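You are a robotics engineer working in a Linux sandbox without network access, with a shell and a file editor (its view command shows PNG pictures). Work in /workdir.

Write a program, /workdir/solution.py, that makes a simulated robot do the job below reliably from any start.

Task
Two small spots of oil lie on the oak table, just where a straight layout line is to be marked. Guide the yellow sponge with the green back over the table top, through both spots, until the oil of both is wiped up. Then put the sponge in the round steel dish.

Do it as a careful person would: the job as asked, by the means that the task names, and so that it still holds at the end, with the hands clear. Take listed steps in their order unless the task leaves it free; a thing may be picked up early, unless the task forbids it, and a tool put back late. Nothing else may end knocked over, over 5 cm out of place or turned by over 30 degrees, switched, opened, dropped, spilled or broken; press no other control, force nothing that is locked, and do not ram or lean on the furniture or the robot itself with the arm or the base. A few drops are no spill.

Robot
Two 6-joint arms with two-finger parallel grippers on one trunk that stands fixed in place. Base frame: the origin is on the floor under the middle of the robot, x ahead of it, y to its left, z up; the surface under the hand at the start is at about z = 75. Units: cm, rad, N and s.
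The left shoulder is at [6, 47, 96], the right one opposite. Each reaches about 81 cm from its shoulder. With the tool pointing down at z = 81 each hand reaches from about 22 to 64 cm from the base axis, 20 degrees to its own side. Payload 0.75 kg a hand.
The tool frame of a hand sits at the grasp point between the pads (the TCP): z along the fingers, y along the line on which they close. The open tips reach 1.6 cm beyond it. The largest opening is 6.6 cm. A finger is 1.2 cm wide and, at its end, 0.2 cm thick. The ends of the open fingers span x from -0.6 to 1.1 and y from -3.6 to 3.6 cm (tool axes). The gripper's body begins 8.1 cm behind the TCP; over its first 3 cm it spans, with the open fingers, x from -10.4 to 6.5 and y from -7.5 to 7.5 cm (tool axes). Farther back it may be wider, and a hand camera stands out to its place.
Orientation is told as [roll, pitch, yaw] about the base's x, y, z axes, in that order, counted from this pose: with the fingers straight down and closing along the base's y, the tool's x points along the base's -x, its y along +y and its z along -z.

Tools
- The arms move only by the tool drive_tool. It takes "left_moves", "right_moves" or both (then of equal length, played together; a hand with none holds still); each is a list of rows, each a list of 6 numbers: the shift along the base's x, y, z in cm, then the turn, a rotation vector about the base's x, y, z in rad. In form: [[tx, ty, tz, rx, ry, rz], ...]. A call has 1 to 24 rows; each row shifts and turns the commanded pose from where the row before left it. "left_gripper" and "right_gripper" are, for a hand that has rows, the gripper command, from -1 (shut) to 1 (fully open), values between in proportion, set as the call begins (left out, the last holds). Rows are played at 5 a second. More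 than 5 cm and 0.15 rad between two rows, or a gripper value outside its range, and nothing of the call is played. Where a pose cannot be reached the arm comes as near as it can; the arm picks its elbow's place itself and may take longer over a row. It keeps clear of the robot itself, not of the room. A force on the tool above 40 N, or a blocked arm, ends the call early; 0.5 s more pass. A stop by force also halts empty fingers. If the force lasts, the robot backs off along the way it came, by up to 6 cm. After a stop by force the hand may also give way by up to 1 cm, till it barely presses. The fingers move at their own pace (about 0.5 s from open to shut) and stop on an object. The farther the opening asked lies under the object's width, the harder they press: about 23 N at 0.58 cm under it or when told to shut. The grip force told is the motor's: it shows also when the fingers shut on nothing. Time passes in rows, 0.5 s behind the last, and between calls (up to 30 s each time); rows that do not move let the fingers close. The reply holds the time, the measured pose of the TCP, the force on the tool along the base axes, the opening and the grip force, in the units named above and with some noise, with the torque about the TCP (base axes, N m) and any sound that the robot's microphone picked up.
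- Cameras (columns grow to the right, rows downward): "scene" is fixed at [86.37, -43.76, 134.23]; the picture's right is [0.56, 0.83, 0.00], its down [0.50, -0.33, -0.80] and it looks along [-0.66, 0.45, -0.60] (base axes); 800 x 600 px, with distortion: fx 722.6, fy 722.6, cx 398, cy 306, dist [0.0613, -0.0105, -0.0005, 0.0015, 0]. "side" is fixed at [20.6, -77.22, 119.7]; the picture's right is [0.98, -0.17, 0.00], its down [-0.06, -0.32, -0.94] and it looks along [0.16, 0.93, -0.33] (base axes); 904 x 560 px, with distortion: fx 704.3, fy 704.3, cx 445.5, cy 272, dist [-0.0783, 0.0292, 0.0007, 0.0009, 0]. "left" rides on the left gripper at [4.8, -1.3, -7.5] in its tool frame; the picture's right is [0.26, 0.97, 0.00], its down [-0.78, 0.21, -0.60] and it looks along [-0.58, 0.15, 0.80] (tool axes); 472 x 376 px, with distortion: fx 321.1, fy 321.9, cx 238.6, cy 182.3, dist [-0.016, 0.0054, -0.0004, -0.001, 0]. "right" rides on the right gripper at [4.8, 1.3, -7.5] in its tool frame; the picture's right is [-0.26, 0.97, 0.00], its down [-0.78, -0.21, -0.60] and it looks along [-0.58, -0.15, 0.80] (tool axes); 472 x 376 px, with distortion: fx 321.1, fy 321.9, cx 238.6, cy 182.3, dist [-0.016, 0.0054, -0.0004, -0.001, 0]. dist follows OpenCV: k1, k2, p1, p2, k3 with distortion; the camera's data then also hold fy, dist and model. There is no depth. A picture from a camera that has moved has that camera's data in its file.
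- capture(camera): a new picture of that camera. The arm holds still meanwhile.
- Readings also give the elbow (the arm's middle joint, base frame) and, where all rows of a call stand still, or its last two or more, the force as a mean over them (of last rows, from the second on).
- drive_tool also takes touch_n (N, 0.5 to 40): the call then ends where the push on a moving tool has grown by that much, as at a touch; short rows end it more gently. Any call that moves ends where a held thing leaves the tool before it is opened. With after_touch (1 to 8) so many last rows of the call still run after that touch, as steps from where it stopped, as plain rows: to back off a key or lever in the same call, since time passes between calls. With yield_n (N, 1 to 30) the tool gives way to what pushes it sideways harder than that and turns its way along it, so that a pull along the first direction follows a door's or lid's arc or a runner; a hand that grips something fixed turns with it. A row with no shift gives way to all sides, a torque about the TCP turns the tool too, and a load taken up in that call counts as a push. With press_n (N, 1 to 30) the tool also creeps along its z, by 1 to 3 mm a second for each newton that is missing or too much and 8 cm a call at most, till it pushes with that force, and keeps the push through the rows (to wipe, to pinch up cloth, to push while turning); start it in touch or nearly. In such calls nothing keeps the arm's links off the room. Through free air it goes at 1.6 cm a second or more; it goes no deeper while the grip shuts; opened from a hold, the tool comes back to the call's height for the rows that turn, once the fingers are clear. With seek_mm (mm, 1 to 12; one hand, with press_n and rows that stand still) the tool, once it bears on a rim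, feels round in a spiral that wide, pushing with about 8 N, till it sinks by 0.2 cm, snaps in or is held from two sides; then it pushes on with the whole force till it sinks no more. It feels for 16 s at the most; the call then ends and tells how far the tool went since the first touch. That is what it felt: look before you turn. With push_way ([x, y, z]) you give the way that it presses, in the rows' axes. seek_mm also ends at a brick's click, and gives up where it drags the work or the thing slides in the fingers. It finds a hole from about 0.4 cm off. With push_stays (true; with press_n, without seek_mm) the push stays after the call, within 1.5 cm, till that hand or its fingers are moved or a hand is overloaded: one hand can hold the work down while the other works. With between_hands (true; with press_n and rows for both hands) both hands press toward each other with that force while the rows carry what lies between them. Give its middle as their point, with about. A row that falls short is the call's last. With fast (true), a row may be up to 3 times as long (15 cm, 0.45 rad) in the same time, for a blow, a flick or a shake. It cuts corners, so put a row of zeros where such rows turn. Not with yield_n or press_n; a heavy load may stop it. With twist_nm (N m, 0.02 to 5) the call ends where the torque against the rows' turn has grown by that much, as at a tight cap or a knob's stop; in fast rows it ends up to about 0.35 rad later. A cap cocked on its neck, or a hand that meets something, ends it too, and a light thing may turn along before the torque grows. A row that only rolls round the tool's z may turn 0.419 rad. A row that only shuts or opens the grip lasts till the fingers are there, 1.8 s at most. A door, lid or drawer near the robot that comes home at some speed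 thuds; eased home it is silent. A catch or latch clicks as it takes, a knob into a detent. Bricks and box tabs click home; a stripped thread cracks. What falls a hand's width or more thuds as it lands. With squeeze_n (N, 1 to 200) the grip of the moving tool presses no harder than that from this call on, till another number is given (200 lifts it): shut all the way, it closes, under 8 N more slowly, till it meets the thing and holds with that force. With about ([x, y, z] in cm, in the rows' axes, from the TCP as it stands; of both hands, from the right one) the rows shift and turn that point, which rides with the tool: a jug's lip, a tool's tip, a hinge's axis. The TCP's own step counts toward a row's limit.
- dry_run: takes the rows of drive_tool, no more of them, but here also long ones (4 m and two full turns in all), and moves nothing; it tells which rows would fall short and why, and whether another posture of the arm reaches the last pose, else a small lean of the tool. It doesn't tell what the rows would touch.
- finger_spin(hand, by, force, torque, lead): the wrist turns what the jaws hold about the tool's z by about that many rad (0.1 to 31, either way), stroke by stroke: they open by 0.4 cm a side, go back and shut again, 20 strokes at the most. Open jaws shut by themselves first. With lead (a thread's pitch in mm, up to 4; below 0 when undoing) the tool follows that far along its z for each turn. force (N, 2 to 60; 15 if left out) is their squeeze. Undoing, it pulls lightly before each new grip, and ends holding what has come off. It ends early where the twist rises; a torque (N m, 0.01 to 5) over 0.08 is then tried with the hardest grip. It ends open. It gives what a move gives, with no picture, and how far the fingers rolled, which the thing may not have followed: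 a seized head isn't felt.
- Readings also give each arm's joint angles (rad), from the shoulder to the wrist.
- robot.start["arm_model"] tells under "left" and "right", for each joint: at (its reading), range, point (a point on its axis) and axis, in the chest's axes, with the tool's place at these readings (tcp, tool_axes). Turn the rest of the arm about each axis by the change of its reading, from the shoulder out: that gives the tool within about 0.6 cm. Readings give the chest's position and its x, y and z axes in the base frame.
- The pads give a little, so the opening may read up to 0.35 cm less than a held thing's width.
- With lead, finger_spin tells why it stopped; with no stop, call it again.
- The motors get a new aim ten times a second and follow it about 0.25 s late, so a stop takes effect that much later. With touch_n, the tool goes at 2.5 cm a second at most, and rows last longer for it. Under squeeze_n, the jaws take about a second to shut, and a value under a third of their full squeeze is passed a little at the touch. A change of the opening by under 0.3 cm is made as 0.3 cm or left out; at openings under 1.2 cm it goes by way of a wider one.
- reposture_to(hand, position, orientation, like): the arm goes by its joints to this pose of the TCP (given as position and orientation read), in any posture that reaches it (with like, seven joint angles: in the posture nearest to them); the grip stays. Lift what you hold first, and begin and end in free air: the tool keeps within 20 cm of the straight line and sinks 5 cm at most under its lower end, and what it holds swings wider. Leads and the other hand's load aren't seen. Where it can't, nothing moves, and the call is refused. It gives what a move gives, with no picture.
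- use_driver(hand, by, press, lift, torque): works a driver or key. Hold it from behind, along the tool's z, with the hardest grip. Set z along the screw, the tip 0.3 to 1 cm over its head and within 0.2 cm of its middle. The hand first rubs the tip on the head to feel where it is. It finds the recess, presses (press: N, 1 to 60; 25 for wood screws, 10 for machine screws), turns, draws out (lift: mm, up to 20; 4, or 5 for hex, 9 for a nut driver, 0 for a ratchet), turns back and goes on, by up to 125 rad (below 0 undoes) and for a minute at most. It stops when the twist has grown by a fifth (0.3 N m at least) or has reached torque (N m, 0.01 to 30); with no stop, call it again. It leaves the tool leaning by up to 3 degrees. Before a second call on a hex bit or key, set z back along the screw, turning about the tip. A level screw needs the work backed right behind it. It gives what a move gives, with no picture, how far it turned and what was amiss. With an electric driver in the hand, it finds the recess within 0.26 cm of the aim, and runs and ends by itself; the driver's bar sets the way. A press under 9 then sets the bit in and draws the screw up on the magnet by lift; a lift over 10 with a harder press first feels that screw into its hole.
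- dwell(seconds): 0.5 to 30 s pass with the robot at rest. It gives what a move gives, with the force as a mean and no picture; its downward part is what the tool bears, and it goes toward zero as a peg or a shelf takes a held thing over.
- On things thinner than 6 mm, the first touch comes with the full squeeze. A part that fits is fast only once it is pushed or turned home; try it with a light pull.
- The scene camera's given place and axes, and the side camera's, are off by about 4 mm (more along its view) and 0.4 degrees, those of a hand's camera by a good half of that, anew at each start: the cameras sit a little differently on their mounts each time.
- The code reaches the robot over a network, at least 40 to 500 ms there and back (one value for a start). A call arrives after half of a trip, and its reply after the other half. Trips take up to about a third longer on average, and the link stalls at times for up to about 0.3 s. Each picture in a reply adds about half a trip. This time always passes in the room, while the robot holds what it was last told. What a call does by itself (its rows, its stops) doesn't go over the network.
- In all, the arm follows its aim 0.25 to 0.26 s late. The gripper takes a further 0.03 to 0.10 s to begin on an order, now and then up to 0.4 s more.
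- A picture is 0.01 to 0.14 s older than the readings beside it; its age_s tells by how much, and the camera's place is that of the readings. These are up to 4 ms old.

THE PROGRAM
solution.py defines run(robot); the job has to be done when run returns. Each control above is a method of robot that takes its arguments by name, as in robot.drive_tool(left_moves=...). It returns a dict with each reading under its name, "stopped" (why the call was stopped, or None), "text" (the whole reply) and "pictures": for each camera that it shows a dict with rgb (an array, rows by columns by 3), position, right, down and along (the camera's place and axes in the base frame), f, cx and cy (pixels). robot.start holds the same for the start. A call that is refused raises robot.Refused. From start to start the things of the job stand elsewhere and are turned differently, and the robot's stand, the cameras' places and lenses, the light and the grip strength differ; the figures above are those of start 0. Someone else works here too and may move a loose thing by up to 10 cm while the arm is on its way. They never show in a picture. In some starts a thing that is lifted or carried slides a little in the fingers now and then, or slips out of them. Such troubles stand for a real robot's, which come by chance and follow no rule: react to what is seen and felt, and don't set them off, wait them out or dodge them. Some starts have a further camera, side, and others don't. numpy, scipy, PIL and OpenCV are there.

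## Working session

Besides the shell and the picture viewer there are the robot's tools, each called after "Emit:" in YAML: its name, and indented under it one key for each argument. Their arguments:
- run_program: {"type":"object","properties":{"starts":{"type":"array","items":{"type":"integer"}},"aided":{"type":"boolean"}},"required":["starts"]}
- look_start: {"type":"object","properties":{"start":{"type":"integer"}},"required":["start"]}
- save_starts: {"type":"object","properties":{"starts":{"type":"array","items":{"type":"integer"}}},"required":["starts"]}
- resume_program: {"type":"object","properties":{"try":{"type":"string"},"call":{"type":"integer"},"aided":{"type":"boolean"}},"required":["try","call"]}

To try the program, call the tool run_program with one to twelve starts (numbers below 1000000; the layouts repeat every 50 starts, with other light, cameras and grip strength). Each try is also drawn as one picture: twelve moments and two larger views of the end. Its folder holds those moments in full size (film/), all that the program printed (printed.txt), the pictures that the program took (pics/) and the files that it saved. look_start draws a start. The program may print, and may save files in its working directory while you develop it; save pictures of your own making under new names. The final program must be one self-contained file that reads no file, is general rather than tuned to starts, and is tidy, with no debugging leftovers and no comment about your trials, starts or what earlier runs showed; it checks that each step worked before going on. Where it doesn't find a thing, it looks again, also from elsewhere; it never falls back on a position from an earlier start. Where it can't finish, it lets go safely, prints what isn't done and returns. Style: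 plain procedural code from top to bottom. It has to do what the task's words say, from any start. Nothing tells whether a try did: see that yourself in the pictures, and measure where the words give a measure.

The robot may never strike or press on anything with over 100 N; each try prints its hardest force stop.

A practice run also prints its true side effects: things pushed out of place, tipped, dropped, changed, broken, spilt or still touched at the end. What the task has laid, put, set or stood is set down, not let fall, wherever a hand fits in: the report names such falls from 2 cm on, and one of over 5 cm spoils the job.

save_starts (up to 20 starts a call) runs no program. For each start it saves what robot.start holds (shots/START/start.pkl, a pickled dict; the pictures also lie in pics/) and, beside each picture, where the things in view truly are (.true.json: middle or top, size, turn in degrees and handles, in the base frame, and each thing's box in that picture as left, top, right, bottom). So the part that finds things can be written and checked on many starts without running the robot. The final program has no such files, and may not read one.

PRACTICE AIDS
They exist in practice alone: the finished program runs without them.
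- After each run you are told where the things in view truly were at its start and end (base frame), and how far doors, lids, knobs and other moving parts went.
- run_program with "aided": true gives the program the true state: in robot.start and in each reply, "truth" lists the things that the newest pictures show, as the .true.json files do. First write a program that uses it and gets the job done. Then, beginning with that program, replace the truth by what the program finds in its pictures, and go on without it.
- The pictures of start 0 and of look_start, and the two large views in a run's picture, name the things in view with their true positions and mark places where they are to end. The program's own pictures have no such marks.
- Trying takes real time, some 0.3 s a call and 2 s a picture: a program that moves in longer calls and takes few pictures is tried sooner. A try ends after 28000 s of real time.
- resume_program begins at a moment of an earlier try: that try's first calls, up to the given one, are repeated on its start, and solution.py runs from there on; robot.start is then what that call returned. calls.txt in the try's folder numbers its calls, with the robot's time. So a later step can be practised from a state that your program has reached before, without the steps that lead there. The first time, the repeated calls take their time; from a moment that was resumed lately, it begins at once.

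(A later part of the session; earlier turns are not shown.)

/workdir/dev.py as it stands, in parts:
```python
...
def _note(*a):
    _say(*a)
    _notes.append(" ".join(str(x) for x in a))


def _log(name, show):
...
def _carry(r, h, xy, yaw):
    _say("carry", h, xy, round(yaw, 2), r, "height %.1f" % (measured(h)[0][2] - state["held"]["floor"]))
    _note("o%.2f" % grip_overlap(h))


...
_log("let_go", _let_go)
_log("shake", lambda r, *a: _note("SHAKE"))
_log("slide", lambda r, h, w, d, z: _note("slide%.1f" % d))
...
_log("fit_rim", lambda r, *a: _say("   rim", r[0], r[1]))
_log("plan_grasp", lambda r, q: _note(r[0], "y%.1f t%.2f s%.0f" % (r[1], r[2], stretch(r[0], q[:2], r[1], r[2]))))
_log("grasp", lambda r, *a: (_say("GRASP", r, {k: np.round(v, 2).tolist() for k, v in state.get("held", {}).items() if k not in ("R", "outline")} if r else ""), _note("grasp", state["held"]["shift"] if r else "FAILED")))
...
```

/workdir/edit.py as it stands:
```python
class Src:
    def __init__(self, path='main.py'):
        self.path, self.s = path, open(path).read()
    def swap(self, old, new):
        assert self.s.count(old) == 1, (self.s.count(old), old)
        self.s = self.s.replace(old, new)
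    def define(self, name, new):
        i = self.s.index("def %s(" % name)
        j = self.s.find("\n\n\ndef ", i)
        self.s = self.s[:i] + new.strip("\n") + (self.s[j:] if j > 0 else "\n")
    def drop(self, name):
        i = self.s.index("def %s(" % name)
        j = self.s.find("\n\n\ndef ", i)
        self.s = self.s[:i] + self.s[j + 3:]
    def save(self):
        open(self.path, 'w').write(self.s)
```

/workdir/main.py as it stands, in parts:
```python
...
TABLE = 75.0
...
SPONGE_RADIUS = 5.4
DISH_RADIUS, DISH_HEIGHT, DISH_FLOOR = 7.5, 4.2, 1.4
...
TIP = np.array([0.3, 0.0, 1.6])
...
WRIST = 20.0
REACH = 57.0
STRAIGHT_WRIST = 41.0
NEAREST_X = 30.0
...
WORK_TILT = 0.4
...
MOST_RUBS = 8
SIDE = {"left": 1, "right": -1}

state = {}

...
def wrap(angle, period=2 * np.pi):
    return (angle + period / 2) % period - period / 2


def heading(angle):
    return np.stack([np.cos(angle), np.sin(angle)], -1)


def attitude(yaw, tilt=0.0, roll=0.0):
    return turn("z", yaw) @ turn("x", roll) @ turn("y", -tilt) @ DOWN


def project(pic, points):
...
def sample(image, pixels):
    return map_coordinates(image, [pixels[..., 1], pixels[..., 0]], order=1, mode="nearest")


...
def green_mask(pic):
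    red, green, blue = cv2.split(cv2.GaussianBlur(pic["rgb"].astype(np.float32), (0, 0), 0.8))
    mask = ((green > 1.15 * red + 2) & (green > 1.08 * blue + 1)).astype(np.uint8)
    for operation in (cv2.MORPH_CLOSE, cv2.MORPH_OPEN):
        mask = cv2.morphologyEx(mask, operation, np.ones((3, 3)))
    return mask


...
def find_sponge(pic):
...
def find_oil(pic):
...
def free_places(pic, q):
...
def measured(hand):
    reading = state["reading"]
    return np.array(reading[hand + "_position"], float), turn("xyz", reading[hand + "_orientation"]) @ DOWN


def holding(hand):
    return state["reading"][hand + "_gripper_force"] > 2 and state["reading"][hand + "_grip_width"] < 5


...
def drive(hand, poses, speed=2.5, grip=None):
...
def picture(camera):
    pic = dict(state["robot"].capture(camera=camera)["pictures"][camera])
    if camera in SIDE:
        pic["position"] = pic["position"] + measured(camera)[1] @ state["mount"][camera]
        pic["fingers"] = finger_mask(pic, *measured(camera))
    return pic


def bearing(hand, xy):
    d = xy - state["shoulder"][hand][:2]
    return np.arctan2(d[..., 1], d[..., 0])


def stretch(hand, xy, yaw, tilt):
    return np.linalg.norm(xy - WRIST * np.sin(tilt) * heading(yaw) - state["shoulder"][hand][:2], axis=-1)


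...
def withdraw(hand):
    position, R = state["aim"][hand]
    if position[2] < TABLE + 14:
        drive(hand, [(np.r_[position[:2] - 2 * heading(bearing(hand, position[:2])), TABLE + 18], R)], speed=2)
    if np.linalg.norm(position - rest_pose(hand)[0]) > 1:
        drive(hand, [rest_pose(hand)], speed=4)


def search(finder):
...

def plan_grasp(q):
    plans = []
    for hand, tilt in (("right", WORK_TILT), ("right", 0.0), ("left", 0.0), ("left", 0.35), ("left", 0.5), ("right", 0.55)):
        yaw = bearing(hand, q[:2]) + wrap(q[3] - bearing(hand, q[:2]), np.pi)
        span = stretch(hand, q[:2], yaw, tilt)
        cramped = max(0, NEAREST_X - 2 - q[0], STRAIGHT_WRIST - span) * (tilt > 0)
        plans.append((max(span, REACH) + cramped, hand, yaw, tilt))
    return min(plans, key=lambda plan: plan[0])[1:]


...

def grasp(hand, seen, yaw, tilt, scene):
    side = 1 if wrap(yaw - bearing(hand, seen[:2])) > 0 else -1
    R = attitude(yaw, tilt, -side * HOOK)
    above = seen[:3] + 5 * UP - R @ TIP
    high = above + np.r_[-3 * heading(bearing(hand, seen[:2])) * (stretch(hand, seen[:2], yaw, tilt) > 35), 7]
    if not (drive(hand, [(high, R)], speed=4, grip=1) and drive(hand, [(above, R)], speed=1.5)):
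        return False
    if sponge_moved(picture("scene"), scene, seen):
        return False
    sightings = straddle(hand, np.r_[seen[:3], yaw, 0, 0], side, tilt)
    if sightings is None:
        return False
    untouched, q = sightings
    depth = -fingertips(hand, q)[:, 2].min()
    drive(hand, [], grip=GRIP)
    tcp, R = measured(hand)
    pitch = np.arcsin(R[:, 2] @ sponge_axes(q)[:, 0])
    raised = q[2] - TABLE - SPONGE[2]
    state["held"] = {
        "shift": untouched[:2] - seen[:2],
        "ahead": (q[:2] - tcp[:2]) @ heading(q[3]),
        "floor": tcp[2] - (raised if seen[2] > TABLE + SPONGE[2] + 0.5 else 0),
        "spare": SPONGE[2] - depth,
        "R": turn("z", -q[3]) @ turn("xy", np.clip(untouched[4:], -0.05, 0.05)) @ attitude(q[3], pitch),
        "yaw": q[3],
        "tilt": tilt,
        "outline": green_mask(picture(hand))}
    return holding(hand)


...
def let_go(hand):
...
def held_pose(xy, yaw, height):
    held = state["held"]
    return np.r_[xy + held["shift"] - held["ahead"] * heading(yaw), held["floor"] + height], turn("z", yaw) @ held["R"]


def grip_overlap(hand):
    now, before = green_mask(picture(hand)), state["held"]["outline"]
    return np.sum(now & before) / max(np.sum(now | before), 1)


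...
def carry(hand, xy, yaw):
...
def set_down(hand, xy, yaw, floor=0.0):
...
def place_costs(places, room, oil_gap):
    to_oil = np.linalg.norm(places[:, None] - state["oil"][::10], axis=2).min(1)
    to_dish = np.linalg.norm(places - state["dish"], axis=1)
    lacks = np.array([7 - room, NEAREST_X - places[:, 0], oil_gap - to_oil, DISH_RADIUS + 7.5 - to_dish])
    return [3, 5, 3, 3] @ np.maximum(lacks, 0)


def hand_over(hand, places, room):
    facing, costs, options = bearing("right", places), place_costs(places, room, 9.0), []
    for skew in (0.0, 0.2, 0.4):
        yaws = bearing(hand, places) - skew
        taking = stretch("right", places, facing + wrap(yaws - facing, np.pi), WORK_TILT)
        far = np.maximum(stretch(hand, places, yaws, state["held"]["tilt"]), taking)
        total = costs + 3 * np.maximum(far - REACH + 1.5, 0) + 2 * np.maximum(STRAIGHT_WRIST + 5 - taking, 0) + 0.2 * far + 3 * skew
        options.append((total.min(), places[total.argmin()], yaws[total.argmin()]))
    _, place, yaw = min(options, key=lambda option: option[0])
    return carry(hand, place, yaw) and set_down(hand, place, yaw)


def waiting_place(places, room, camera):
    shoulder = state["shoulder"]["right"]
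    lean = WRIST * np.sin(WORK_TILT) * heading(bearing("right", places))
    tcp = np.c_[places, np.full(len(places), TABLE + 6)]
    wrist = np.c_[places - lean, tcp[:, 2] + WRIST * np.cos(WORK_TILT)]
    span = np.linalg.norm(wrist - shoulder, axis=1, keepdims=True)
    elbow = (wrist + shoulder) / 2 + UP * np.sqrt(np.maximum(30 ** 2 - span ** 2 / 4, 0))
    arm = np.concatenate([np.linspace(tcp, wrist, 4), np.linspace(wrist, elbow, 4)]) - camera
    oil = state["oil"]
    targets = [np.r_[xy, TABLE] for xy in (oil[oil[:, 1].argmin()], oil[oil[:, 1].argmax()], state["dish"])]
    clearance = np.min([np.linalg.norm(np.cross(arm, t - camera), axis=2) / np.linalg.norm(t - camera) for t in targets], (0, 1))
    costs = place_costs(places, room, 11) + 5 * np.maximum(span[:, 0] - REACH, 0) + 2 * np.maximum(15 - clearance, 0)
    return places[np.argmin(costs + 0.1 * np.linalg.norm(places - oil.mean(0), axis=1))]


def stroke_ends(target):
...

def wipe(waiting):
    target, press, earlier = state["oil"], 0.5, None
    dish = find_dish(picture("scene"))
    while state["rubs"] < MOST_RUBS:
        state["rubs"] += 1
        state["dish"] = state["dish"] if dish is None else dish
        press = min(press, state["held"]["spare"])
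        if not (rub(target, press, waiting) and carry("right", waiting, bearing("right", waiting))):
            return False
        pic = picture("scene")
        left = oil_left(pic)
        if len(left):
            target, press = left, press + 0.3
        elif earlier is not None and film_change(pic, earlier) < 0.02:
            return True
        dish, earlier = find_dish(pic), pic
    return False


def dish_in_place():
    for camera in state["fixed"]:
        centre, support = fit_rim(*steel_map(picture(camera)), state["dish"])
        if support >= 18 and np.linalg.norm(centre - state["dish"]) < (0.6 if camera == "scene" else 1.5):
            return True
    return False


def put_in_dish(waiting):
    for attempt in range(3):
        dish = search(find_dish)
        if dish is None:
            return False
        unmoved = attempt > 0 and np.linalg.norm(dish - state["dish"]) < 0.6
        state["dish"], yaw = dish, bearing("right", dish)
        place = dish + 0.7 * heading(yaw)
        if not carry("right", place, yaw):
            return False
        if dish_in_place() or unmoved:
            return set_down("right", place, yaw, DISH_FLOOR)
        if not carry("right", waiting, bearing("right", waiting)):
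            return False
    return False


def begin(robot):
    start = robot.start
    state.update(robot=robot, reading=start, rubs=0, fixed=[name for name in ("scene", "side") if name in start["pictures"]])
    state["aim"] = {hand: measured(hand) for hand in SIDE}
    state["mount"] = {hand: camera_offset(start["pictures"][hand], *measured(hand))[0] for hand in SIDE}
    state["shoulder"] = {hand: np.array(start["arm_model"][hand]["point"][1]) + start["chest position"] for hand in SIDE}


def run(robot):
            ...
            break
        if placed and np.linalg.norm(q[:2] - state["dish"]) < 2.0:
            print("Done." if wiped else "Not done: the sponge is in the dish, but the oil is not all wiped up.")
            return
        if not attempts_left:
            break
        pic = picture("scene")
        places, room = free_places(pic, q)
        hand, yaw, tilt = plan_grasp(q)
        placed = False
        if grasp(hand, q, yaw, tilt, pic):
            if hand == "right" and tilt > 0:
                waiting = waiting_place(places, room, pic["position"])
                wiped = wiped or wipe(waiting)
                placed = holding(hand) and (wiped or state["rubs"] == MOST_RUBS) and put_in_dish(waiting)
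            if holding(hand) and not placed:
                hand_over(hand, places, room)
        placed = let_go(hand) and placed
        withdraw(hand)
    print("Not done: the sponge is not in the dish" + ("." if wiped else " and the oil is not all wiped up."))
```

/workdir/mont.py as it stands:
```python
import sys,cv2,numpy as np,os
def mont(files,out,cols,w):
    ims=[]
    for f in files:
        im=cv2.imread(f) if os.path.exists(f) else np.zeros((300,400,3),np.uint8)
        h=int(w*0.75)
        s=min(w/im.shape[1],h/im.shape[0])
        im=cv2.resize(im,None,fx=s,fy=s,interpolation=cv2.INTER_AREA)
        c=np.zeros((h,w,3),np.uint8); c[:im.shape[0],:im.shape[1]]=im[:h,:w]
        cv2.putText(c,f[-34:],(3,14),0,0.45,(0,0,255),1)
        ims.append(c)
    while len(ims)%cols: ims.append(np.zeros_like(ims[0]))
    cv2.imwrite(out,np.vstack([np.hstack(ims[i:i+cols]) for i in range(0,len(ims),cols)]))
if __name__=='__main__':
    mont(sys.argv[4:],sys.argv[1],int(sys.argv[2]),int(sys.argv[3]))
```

View /workdir/view/m.png

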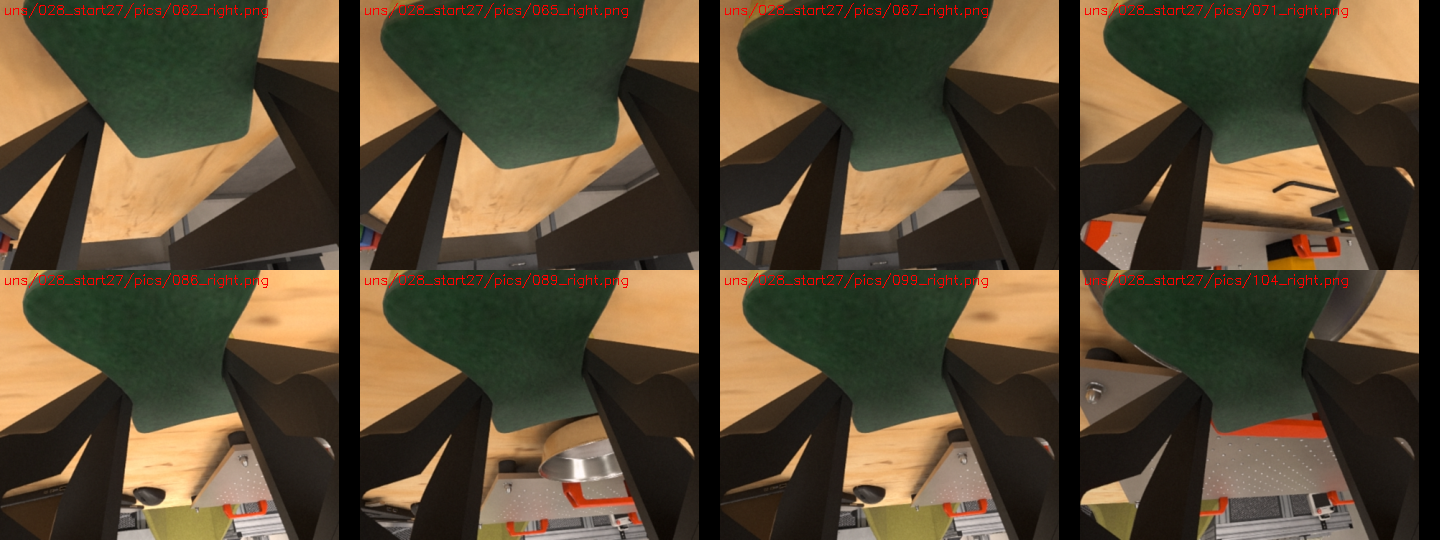

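```bash
cd /workdir && cat > e.py <<'EOF'
from edit import Src
s = Src()
s.define("plan_grasp", '''
def working_hand(xy):
    return min(SIDE, key=lambda hand: np.linalg.norm(xy - state["shoulder"][hand][:2]))


def plan_grasp(q, worker):
    helper, plans = OTHER[worker], []
    for hand, tilt in ((worker, WORK_TILT), (worker, 0.0), (helper, 0.0), (helper, 0.35), (helper, 0.5), (worker, 0.55)):
        yaw = bearing(hand, q[:2]) + wrap(q[3] - bearing(hand, q[:2]), np.pi)
        span = stretch(hand, q[:2], yaw, tilt)
        cramped = max(0, NEAREST_X - 2 - q[0], STRAIGHT_WRIST - span) * (tilt > 0)
        plans.append((max(span, REACH) + cramped, hand, yaw, tilt))
    return min(plans, key=lambda plan: plan[0])[1:]
''')
s.swap('SIDE = {"left": 1, "right": -1}\n', 'SIDE = {"left": 1, "right": -1}\nOTHER = {"left": "right", "right": "left"}\n')
s.swap('''        "yaw": q[3],
        "tilt": tilt,
        "outline": green_mask(picture(hand))}
''', '''        "tilt": tilt,
        "overhang": overhang(hand, tilt)}
''')
s.swap('def grasp(hand, seen, yaw, tilt, scene):', '''def overhang(hand, tilt):
    pic, (tcp, R) = picture(hand), measured(hand)
    steps = np.arange(0, 10, 0.1)
    middle_line = tcp + steps[:, None] * (R @ [-np.cos(tilt), 0, np.sin(tilt)])
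    return 0.1 * np.sum(sample(green_mask(pic), project(pic, middle_line)))


def grasp(hand, seen, yaw, tilt, scene):''')
s.define("grip_overlap", '''
def has_slid(hand):
    return abs(overhang(hand, state["held"]["tilt"]) - state["held"]["overhang"]) > 1.5
''')
s.define("hand_over", '''
def hand_over(hand, taker, places, room):
    facing, costs, options = bearing(taker, places), place_costs(places, room, 9.0), []
    for skew in (0.0, 0.2, 0.4):
        yaws = bearing(hand, places) + SIDE[taker] * skew
        taking = stretch(taker, places, facing + wrap(yaws - facing, np.pi), WORK_TILT)
        far = np.maximum(stretch(hand, places, yaws, state["held"]["tilt"]), taking)
        total = costs + 3 * np.maximum(far - REACH + 1.5, 0) + 2 * np.maximum(STRAIGHT_WRIST + 5 - taking, 0) + 0.2 * far + 3 * skew
        options.append((total.min(), places[total.argmin()], yaws[total.argmin()]))
    _, place, yaw = min(options, key=lambda option: option[0])
    return carry(hand, place, yaw) and set_down(hand, place, yaw)
''')
s.swap('''def waiting_place(places, room, camera):
    shoulder = state["shoulder"]["right"]
    lean = WRIST * np.sin(WORK_TILT) * heading(bearing("right", places))''', '''def waiting_place(hand, places, room, camera):
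    shoulder = state["shoulder"][hand]
    lean = WRIST * np.sin(WORK_TILT) * heading(bearing(hand, places))''')
s.define("rub", '''
def rub(hand, target, press, waiting):
    here = measured(hand)[0][:2]
    near, far = sorted(stroke_ends(target), key=lambda end: np.linalg.norm(end - here))
    path = [near, far, near] + [far] * int(np.linalg.norm(far - waiting) < np.linalg.norm(near - waiting))
    if not carry(hand, near, bearing(hand, near)):
        return False
    for xy in path:
        if not (drive(hand, [held_pose(xy, bearing(hand, xy), -press)], speed=0.9) and holding(hand)):
            return False
    return True
''')
s.swap("def wipe(waiting):", "def wipe(hand, waiting):")
s.swap('''        if not (rub(target, press, waiting) and carry("right", waiting, bearing("right", waiting))):
''', '''        if not (rub(hand, target, press, waiting) and carry(hand, waiting, bearing(hand, waiting))) or has_slid(hand):
''')
s.define("put_in_dish", '''
def put_in_dish(hand, waiting):
    for attempt in range(3):
        dish = search(find_dish)
        if dish is None:
            return False
        unmoved = attempt > 0 and np.linalg.norm(dish - state["dish"]) < 0.6
        state["dish"], yaw = dish, bearing(hand, dish)
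        place = dish + 0.7 * heading(yaw)
        if hand != working_hand(dish) and stretch(hand, place, yaw, state["held"]["tilt"]) > REACH + 2:
            return False
        if not carry(hand, place, yaw) or has_slid(hand):
            return False
        if dish_in_place() or unmoved:
            return set_down(hand, place, yaw, DISH_FLOOR)
        if not carry(hand, waiting, bearing(hand, waiting)):
            return False
    return False


def push_off_rim(q):
    hand, out = working_hand(q[:2]), q[:2] - state["dish"]
    distance, R = np.linalg.norm(out), attitude(bearing(hand, q[:2]), WORK_TILT)
    way = -1 if distance < DISH_RADIUS else 1
    start, end = distance - way * (SPONGE_RADIUS + 2.5), DISH_RADIUS + way * 2.5
    poses = [(np.r_[state["dish"] + radius * out / distance, TABLE + DISH_HEIGHT + height] - R @ TIP, R)
             for radius, height in ((start, 9), (start, 1), (end, 1), (end, 9))]
    if drive(hand, poses[:1], speed=4, grip=-1):
        drive(hand, poses[1:], speed=0.8)
    withdraw(hand)
''')
s.swap('''        hand, yaw, tilt = plan_grasp(q)
''', '''        worker = working_hand(state["dish"] if wiped else state["oil"].mean(0))
        hand, yaw, tilt = plan_grasp(q, worker)
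''')
s.swap('''            if hand == "right" and tilt > 0:
                waiting = waiting_place(places, room, pic["position"])
                wiped = wiped or wipe(waiting)
                placed = holding(hand) and (wiped or state["rubs"] == MOST_RUBS) and put_in_dish(waiting)
            if holding(hand) and not placed:
                hand_over(hand, places, room)
''', '''            if hand == worker and tilt > 0:
                waiting = waiting_place(hand, places, room, pic["position"])
                wiped = wiped or wipe(hand, waiting)
                placed = holding(hand) and (wiped or state["rubs"] == MOST_RUBS) and put_in_dish(hand, waiting)
            if holding(hand) and not placed:
                hand_over(hand, working_hand(state["dish"]) if wiped else worker, places, room)
''')
s.save()
d = Src("dev.py")
d.swap('_note("o%.2f" % grip_overlap(h))', 'pass')
d.swap('lambda r, q: _note(r[0], "y%.1f', 'lambda r, q, w: _note(r[0], "y%.1f')
d.swap('_log("shake"', '_log("overhang", lambda r, *a: _note("oh%.1f" % r))\n_log("push_off_rim", lambda r, *a: _note("PUSH"))\n_log("shake"')
d.save()
EOF
python3 e.py
cat > exp6.py <<'EOF'


np.set_printoptions(precision=1, suppress=True, linewidth=200)


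def true_places():
    r = state["robot"].capture(camera="scene")
    t = {t["name"]: t for t in r["truth"]}
    s = t.get("sponge"); d = t.get("steel parts dish")
    d = d or t.get("parts dish")
    return (np.r_[s["centre"][:2], s["top_z"]] if s else np.zeros(3)), (np.array(d.get("centre", d.get("top"))[:2]) if d else np.zeros(2))


def run(robot):
    begin(robot)
    rng = np.random.default_rng(int(abs(robot.start["right_position"][0]) * 1000) + SEED)
    for hand in SIDE:
        withdraw(hand)
    state["oil"] = find_oil(robot.start["pictures"]["scene"])
    drops = 0
    for k in range(9):
        state["dish"] = search(find_dish)
        q = None if state["dish"] is None else search(find_sponge)
        if q is None:
            print("lost", state["dish"], true_places()); return
        pic = picture("scene")
        places, room = free_places(pic, q)
        hand, yaw, tilt = plan_grasp(q, "right")
        ok = grasp(hand, q, yaw, tilt, pic)
        print(hand[0], ok, end=" ")
        if ok and hand == "right" and tilt > 0:
            a, r = rng.uniform(2.2, 5.2), rng.uniform(3, 9)
            place = state["dish"] + r * heading(a)
            carry(hand, place, bearing(hand, place))
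            print("oh", state["held"]["overhang"].round(1), overhang(hand, tilt).round(1), end=" ")
            drive(hand, [], grip=1)
            let_go(hand); withdraw(hand)
            s, d = true_places()
            dish = search(find_dish); q = find_sponge(picture("scene"))
            print("drop", place - state["dish"], "true", s - np.r_[d, 0], "dish err", None if dish is None else dish - d, "seen", None if q is None or dish is None else q[:2] - dish, end=" ")
            if q is not None and dish is not None and 2 < np.linalg.norm(q[:2] - dish) < DISH_RADIUS + SPONGE_RADIUS:
                state["dish"] = dish
                push_off_rim(q)
                s, d2 = true_places()
                print("pushed", s - np.r_[d2, 0], "dish moved", d2 - d, end="")
            print()
            drops += 1
            if drops == 3:
                return
            continue
        if ok:
            hand_over(hand, "right", places, room)
        let_go(hand); withdraw(hand)
EOF
(cat main.py; echo "SEED = 1"; cat exp6.py) > solution.py; python3 -c "import solution"
```

```text
(no output)
```

Emit:
run_program:
  starts: [29,30,36,37,39,4]
  aided: true

```text
start 29: the program ran to its end; ended at 376 s after 257 calls; force stops 0; side effects: sponge was dropped, not set down; sponge was laid on the spill, not wiped over it; sponge was let fall 22 cm into its place; picture: runs/030_start29/film.png
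truly, at the start (base frame, cm): sponge middle [38.6, 3.8, 76.6]; parts dish top [51.5, -10.8, 76.4], turned -85.0 degrees; steel parts dish middle [51.5, -10.8, 77.1], turned -85.0 degrees; hex key middle [49.5, 24.0, 75.2], turned -86.0 degrees; green practice cube middle [49.3, 34.7, 76.8], turned -88.0 degrees; turntable power switch middle [30.2, -65.0, 82.3], turned to 0.0 degrees (shut 0.0, open 60.0); blue practice cube middle [49.3, 38.5, 76.8], turned -90.0 degrees; black practice cube middle [53.1, 38.5, 76.8], turned -89.0 degrees; cube tray middle [51.2, 38.5, 75.8], turned -90.0 degrees
truly, at the end (base frame, cm): sponge middle [27.8, -42.5, 76.6]; parts dish top [51.5, -10.8, 76.4], turned -85.0 degrees; turntable power switch middle [30.2, -65.0, 82.3], turned to 0.0 degrees (shut 0.0, open 60.0); red practice cube middle [49.3, 42.3, 76.8], turned -92.0 degrees; blue practice cube middle [49.3, 38.5, 76.8], turned -90.0 degrees; green practice cube middle [49.3, 34.7, 76.8], turned -88.0 degrees; turntable mode switch middle [30.2, -70.5, 82.3], turned to 0.0 degrees (shut 0.0, open 60.0); yellow practice cube middle [53.1, 42.3, 76.8], turned -91.0 degrees; cube tray middle [51.2, 38.5, 75.8], turned -90.0 degrees; black practice cube middle [53.1, 38.5, 76.8], turned -89.0 degrees; thumb screw middle [52.5, 49.8, 76.4], turned -90.0 degrees; turntable speed switch middle [30.2, -76.0, 82.3], turned to 0.0 degrees (shut 0.0, open 60.0); hex key middle [49.5, 24.0, 75.2], turned -86.0 degrees; turntable disc middle [44.5, -76.0, 82.2], turned to 0.0 degrees (shut 0.0, open 360.0); yellow box stop release knob middle [68.5, 39.7, 87.4], turned to -0.0 degrees (shut 0.0, open 40.0); yellow box stop button middle [68.5, 39.7, 86.2], slid to -0.0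 (shut 0.0, open 0.5)
truly, parts that move: turntable power switch turns from 0 (shut) to 60 (open) degrees: 0 at the start, 0 to 0 on the way, 0 at the end; yellow box stop release knob turns from 0 (shut) to 40 (open) degrees: -0 at the start, -0 to -0 on the way, -0 at the end; yellow box stop button slides from 0 (shut) to 5 (open) mm: -0 at the start, -0 to -0 on the way, -0 at the end; turntable mode switch turns from 0 (shut) to 60 (open) degrees: 0 at the start, 0 to 0 on the way, 0 at the end; turntable speed switch turns from 0 (shut) to 60 (open) degrees: 0 at the start, 0 to 0 on the way, 0 at the end; turntable disc turns from 0 (shut) to 360 (open) degrees: 0 at the start, 0 to 0 on the way, 0 at the end
r True oh 5.4 4.6 drop [ 0.9 -3.7] true [ 0.7 -3.  82.7] dish err [0.  0.7] seen [ 0.1 -2.6] pushed [ 0.5 -1.5 80.4] dish moved [0. 0.]
r False r True oh 4.0 3.0 drop [-3.9  3.8] true [-2.6  2.5 83. ] dish err [0.2 0.5] seen [-2.9  2.5] pushed [-1.8  1.9 82.1] dish moved [0. 0.]
r False l False l False l False l False l False

start 30: the program ran to its end; ended at 400 s after 264 calls; force stops 0; side effects: sponge was laid on the spill, not wiped over it; picture: runs/030_start30/film.png
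truly, at the start (base frame, cm): sponge middle [41.1, 4.2, 76.6]; parts dish top [47.0, -15.0, 76.4], turned -90.0 degrees; steel parts dish middle [47.0, -15.0, 77.1], turned -90.0 degrees; hex key middle [44.5, 19.0, 75.2], turned -86.0 degrees; green practice cube middle [44.3, 29.7, 76.8], turned -88.0 degrees; blue practice cube middle [44.3, 33.5, 76.8], turned -90.0 degrees
truly, at the end (base frame, cm): sponge middle [45.6, -15.0, 79.7]; parts dish top [47.0, -15.0, 76.4], turned -90.0 degrees; red practice cube middle [44.3, 37.3, 76.8], turned -92.0 degrees; blue practice cube middle [44.3, 33.5, 76.8], turned -90.0 degrees; turntable power switch middle [25.2, -70.0, 82.3], turned to 0.0 degrees (shut 0.0, open 60.0); yellow practice cube middle [48.1, 37.3, 76.8], turned -91.0 degrees; green practice cube middle [44.3, 29.7, 76.8], turned -88.0 degrees; black practice cube middle [48.1, 33.5, 76.8], turned -89.0 degrees; cube tray middle [46.2, 33.5, 75.8], turned -90.0 degrees; turntable mode switch middle [25.2, -75.5, 82.3], turned to 0.0 degrees (shut 0.0, open 60.0); yellow box stop release knob middle [63.5, 34.7, 87.4], turned to -0.0 degrees (shut 0.0, open 40.0); hex key middle [44.5, 19.0, 75.2], turned -86.0 degrees; yellow stop box middle [63.5, 35.4, 82.3], turned -90.0 degrees; turntable speed switch middle [25.2, -81.0, 82.3], turned to 0.0 degrees (shut 0.0, open 60.0); turntable disc middle [39.5, -81.0, 82.2], turned to 0.0 degrees (shut 0.0, open 360.0); steel parts dish middle [47.0, -15.0, 77.1], turned -90.0 degrees
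truly, parts that move: yellow box stop release knob turns from 0 (shut) to 40 (open) degrees: -0 at the start, -0 to -0 on the way, -0 at the end; turntable power switch turns from 0 (shut) to 60 (open) degrees: 0 at the start, 0 to 0 on the way, 0 at the end; turntable mode switch turns from 0 (shut) to 60 (open) degrees: 0 at the start, 0 to 0 on the way, 0 at the end; turntable speed switch turns from 0 (shut) to 60 (open) degrees: 0 at the start, 0 to 0 on the way, 0 at the end; turntable disc turns from 0 (shut) to 360 (open) degrees: 0 at the start, 0 to 0 on the way, 0 at the end; yellow box stop button slides from 0 (shut) to 5 (open) mm: -0 at the start, -0 to -0 on the way, -0 at the end
r False r True oh 4.3 3.8 drop [-3.6  2.6] true [-1.4  0.  82.9] dish err [-0.2 -0.4] seen [-1.1 -0.5] 
r False r False r False r False r False r False r False

start 36: the program ran to its end; ended at 420 s after 273 calls; force stops 0; side effects: sponge was laid on the spill, not wiped over it; picture: runs/030_start36/film.png
truly, at the start (base frame, cm): sponge middle [30.7, 9.2, 76.6]; parts dish top [51.3, -7.4, 76.4], turned 94.0 degrees; steel parts dish middle [51.3, -7.4, 77.1], turned 94.0 degrees; hex key middle [49.5, 24.0, 75.2], turned -86.0 degrees; green practice cube middle [49.3, 34.7, 76.8], turned -88.0 degrees; blue practice cube middle [49.3, 38.5, 76.8], turned -90.0 degrees; black practice cube middle [53.1, 38.5, 76.8], turned -89.0 degrees; cube tray middle [51.2, 38.5, 75.8], turned -90.0 degrees; red practice cube middle [49.3, 42.3, 76.8], turned -92.0 degrees; turntable power switch middle [30.2, -65.0, 82.3], turned to 0.0 degrees (shut 0.0, open 60.0)
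truly, at the end (base frame, cm): sponge middle [46.3, -15.6, 79.3]; parts dish top [51.3, -7.4, 76.4], turned 94.0 degrees; turntable power switch middle [30.2, -65.0, 82.3], turned to 0.0 degrees (shut 0.0, open 60.0); red practice cube middle [49.3, 42.3, 76.8], turned -92.0 degrees; blue practice cube middle [49.3, 38.5, 76.8], turned -90.0 degrees; turntable mode switch middle [30.2, -70.5, 82.3], turned to 0.0 degrees (shut 0.0, open 60.0); green practice cube middle [49.3, 34.7, 76.8], turned -88.0 degrees; yellow practice cube middle [53.1, 42.3, 76.8], turned -91.0 degrees; cube tray middle [51.2, 38.5, 75.8], turned -90.0 degrees; black practice cube middle [53.1, 38.5, 76.8], turned -89.0 degrees; turntable speed switch middle [30.2, -76.0, 82.3], turned to 0.0 degrees (shut 0.0, open 60.0); hex key middle [49.5, 24.0, 75.2], turned -86.0 degrees; turntable disc middle [44.5, -76.0, 82.2], turned to 0.0 degrees (shut 0.0, open 360.0); yellow stop box middle [68.5, 40.4, 82.3], turned -90.0 degrees
truly, parts that move: turntable power switch turns from 0 (shut) to 60 (open) degrees: 0 at the start, 0 to 0 on the way, 0 at the end; yellow box stop release knob turns from 0 (shut) to 40 (open) degrees: -0 at the start, -0 to -0 on the way, -0 at the end; turntable mode switch turns from 0 (shut) to 60 (open) degrees: 0 at the start, 0 to 0 on the way, 0 at the end; turntable speed switch turns from 0 (shut) to 60 (open) degrees: 0 at the start, 0 to 0 on the way, 0 at the end; turntable disc turns from 0 (shut) to 360 (open) degrees: 0 at the start, 0 to 0 on the way, 0 at the end; yellow box stop button slides from 0 (shut) to 5 (open) mm: -0 at the start, -0 to -0 on the way, -0 at the end
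r False r True oh 3.9 3.4 drop [-2.5 -7.4] true [-4.3 -8.5 84. ] dish err [-0.2  0.3] seen None 
r False r False r False r False r False r False r False

start 37: the program ran to its end; ended at 336 s after 236 calls; force stops 0; side effects: sponge is still touched; sponge was laid on the spill, not wiped over it; picture: runs/030_start37/film.png
truly, at the start (base frame, cm): sponge middle [32.2, 7.5, 76.6]; parts dish top [52.0, -10.0, 76.4], turned -90.0 degrees; steel parts dish middle [52.0, -10.0, 77.1], turned -90.0 degrees; hex key middle [49.5, 24.0, 75.2], turned -86.0 degrees; green practice cube middle [49.3, 34.7, 76.8], turned -88.0 degrees
truly, at the end (base frame, cm): sponge middle [30.0, -43.7, 100.0]; parts dish top [48.8, -10.1, 76.4], turned -100.0 degrees; turntable power switch middle [30.2, -65.0, 82.3], turned to 0.0 degrees (shut 0.0, open 60.0); red practice cube middle [49.3, 42.3, 76.8], turned -92.0 degrees; blue practice cube middle [49.3, 38.5, 76.8], turned -90.0 degrees; turntable mode switch middle [30.2, -70.5, 82.3], turned to 0.0 degrees (shut 0.0, open 60.0); green practice cube middle [49.3, 34.7, 76.8], turned -88.0 degrees; yellow practice cube middle [53.1, 42.3, 76.8], turned -91.0 degrees; cube tray middle [51.2, 38.5, 75.8], turned -90.0 degrees; black practice cube middle [53.1, 38.5, 76.8], turned -89.0 degrees; thumb screw middle [52.5, 53.4, 76.4], turned -90.0 degrees; thumb screw middle [52.5, 57.0, 76.4], turned -90.0 degrees; turntable speed switch middle [30.2, -76.0, 82.3], turned to 0.0 degrees (shut 0.0, open 60.0); hex key middle [49.5, 24.0, 75.2], turned -86.0 degrees; turntable disc middle [44.5, -76.0, 82.2], turned to 0.0 degrees (shut 0.0, open 360.0); turntable reset button middle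 [30.2, -81.5, 81.7], slid to -0.0 (shut 0.0, open 0.3)
truly, parts that move: yellow box stop release knob turns from 0 (shut) to 40 (open) degrees: -0 at the start, -0 to -0 on the way, -0 at the end; turntable power switch turns from 0 (shut) to 60 (open) degrees: 0 at the start, 0 to 0 on the way, 0 at the end; turntable mode switch turns from 0 (shut) to 60 (open) degrees: 0 at the start, 0 to 0 on the way, 0 at the end; turntable speed switch turns from 0 (shut) to 60 (open) degrees: 0 at the start, 0 to 0 on the way, 0 at the end; turntable disc turns from 0 (shut) to 360 (open) degrees: 0 at the start, 0 to 0 on the way, 0 at the end; turntable reset button slides from 0 (shut) to 3 (open) mm: -0 at the start, -0 to -0 on the way, -0 at the end; yellow box stop button slides from 0 (shut) to 5 (open) mm: -0 at the start, -0 to -0 on the way, -0 at the end
r True oh 4.9 3.9 drop [-4.7  3. ] true [-5.6  3.3 82.4] dish err [-0.2  0.3] seen [-9.9  3.3] pushed [-2.   3.9 83.5] dish moved [-3.3  0. ]
r False r False r False r False r False r False r False lost [48.6 -9.8] (array([ 30. , -43.7, 104.5]), array([ 48.8, -10.1]))

start 39: the program ran to its end; ended at 83 s after 56 calls; force stops 0; side effects: sponge was laid on the spill, not wiped over it; sponge was let fall 4 cm into its place; picture: runs/030_start39/film.png
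truly, at the start (base frame, cm): sponge middle [38.8, 7.3, 76.6]; parts dish top [56.3, -19.3, 76.4], turned -97.0 degrees; steel parts dish middle [56.3, -19.3, 77.1], turned -97.0 degrees; hex key middle [54.5, 24.0, 75.2], turned -86.0 degrees
truly, at the end (base frame, cm): sponge middle [65.5, -31.9, 76.6]; parts dish top [55.4, -23.1, 76.4], turned -92.0 degrees; turntable power switch middle [35.2, -65.0, 82.3], turned to 0.0 degrees (shut 0.0, open 60.0); turntable mode switch middle [35.2, -70.5, 82.3], turned to 0.0 degrees (shut 0.0, open 60.0); red practice cube middle [54.3, 42.3, 76.8], turned -92.0 degrees; blue practice cube middle [54.3, 38.5, 76.8], turned -90.0 degrees; green practice cube middle [54.3, 34.7, 76.8], turned -88.0 degrees; turntable speed switch middle [35.2, -76.0, 82.3], turned to 0.0 degrees (shut 0.0, open 60.0); cube tray middle [56.2, 38.5, 75.8], turned -90.0 degrees; yellow practice cube middle [58.1, 42.3, 76.8], turned -91.0 degrees; black practice cube middle [58.1, 38.5, 76.8], turned -89.0 degrees; thumb screw middle [57.5, 57.0, 76.4], turned -90.0 degrees; hex key middle [54.5, 24.0, 75.2], turned -86.0 degrees; steel parts dish middle [55.4, -23.1, 77.1], turned -92.0 degrees; turntable disc middle [49.5, -76.0, 82.2], turned to 0.0 degrees (shut 0.0, open 360.0)
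truly, parts that move: turntable power switch turns from 0 (shut) to 60 (open) degrees: 0 at the start, 0 to 0 on the way, 0 at the end; turntable mode switch turns from 0 (shut) to 60 (open) degrees: 0 at the start, 0 to 0 on the way, 0 at the end; turntable speed switch turns from 0 (shut) to 60 (open) degrees: 0 at the start, 0 to 0 on the way, 0 at the end; turntable disc turns from 0 (shut) to 360 (open) degrees: 0 at the start, 0 to 0 on the way, 0 at the end; laptop power key slides from 0 (shut) to 1 (open) mm: -0 at the start, -0 to -0 on the way, -0 at the end; mouse wheel turns from 0 (shut) to 360 (open) degrees: -0 at the start, -0 to -0 on the way, -0 at the end; laptop enter key slides from 0 (shut) to 1 (open) mm: -0 at the start, -0 to -0 on the way, -0 at the end
r True oh 5.8 4.8 drop [ 3.4 -6.6] true [ 2.8 -6.7 82.4] dish err [-0.4 -0.3] seen [ -0.5 -10.3] pushed [10.1 -8.8 78.2] dish moved [-0.9 -3.8]
lost [ 54.9 -23.3] (array([ 65.5, -31.9,  78.2]), array([ 55.4, -23.1]))

start 4: the program ran to its end; ended at 173 s after 143 calls; force stops 0; side effects: sponge was laid on the spill, not wiped over it; picture: runs/030_start4/film.png
truly, at the start (base frame, cm): sponge middle [36.7, 1.9, 76.6]; parts dish top [46.3, -16.9, 76.4], turned -178.0 degrees; hex key middle [44.5, 19.0, 75.2], turned -86.0 degrees; steel parts dish middle [46.3, -16.9, 77.1], turned -178.0 degrees; green practice cube middle [44.3, 29.7, 76.8], turned -88.0 degrees; blue practice cube middle [44.3, 33.5, 76.8], turned -90.0 degrees; black practice cube middle [48.1, 33.5, 76.8], turned -89.0 degrees; cube tray middle [46.2, 33.5, 75.8], turned -90.0 degrees; red practice cube middle [44.3, 37.3, 76.8], turned -92.0 degrees; yellow practice cube middle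 [48.1, 37.3, 76.8], turned -91.0 degrees
truly, at the end (base frame, cm): sponge middle [43.4, -27.7, 78.8]; parts dish top [46.3, -16.9, 76.4], turned -178.0 degrees; red practice cube middle [44.3, 37.3, 76.8], turned -92.0 degrees; blue practice cube middle [44.3, 33.5, 76.8], turned -90.0 degrees; thumb screw middle [47.5, 44.8, 76.4], turned -90.0 degrees; thumb screw middle [47.5, 48.4, 76.4], turned -90.0 degrees; yellow practice cube middle [48.1, 37.3, 76.8], turned -91.0 degrees; thumb screw middle [47.5, 52.0, 76.4], turned -90.0 degrees; green practice cube middle [44.3, 29.7, 76.8], turned -88.0 degrees; black practice cube middle [48.1, 33.5, 76.8], turned -89.0 degrees; cube tray middle [46.2, 33.5, 75.8], turned -90.0 degrees; hex key middle [44.5, 19.0, 75.2], turned -86.0 degrees; steel parts dish middle [46.3, -16.9, 77.1], turned -178.0 degrees; yellow stop box middle [63.5, 35.4, 82.3], turned -90.0 degrees
r True oh 5.1 4.0 drop [-2.8 -8.3] true [-3.  -9.7 83.4] dish err [ 0.2 -0.4] seen [-4.6 -9.3] pushed [ -2.9 -10.8  82.7] dish moved [0. 0.]
r False r False r False r False r False r False r False r False
```

```bash
cd /workdir && head -24 runs/030_start30/calls.txt | cut -c1-170; ls runs/030_start30/pics/*_right.png | head -12 | tr '\n' ' '; python3 mont.py view/m.png 5 280 $(ls runs/030_start30/pics/*_right.png | sed -n 2,11p) $(ls runs/030_start36/pics/*_right.png | sed -n 2,11p)
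```

```text
1 3.2 s drive_tool
2 5.5 s drive_tool
3 5.7 s capture
4 6.0 s capture
5 6.2 s capture
6 9.8 s drive_tool
7 12.1 s drive_tool
8 12.2 s capture
9 12.5 s capture
10 14.4 s drive_tool
11 14.6 s capture
12 16.9 s drive_tool
13 17.1 s capture
14 19.4 s drive_tool
15 19.6 s capture
16 22.6 s drive_tool
17 22.7 s capture
18 24.4 s drive_tool
19 24.5 s capture
20 26.8 s drive_tool
21 28.4 s drive_tool
22 28.6 s capture
23 30.7 s drive_tool
24 34.4 s drive_tool
runs/030_start30/pics/000_right.png runs/030_start30/pics/011_right.png runs/030_start30/pics/013_right.png runs/030_start30/pics/015_right.png runs/030_start30/pics/018_right.png runs/030_start30/pics/020_right.png runs/030_start30/pics/022_right.png runs/030_start30/pics/026_right.png runs/030_start30/pics/037_right.png runs/030_start30/pics/039_right.png runs/030_start30/pics/041_right.png runs/030_start30/pics/044_right.png 
```

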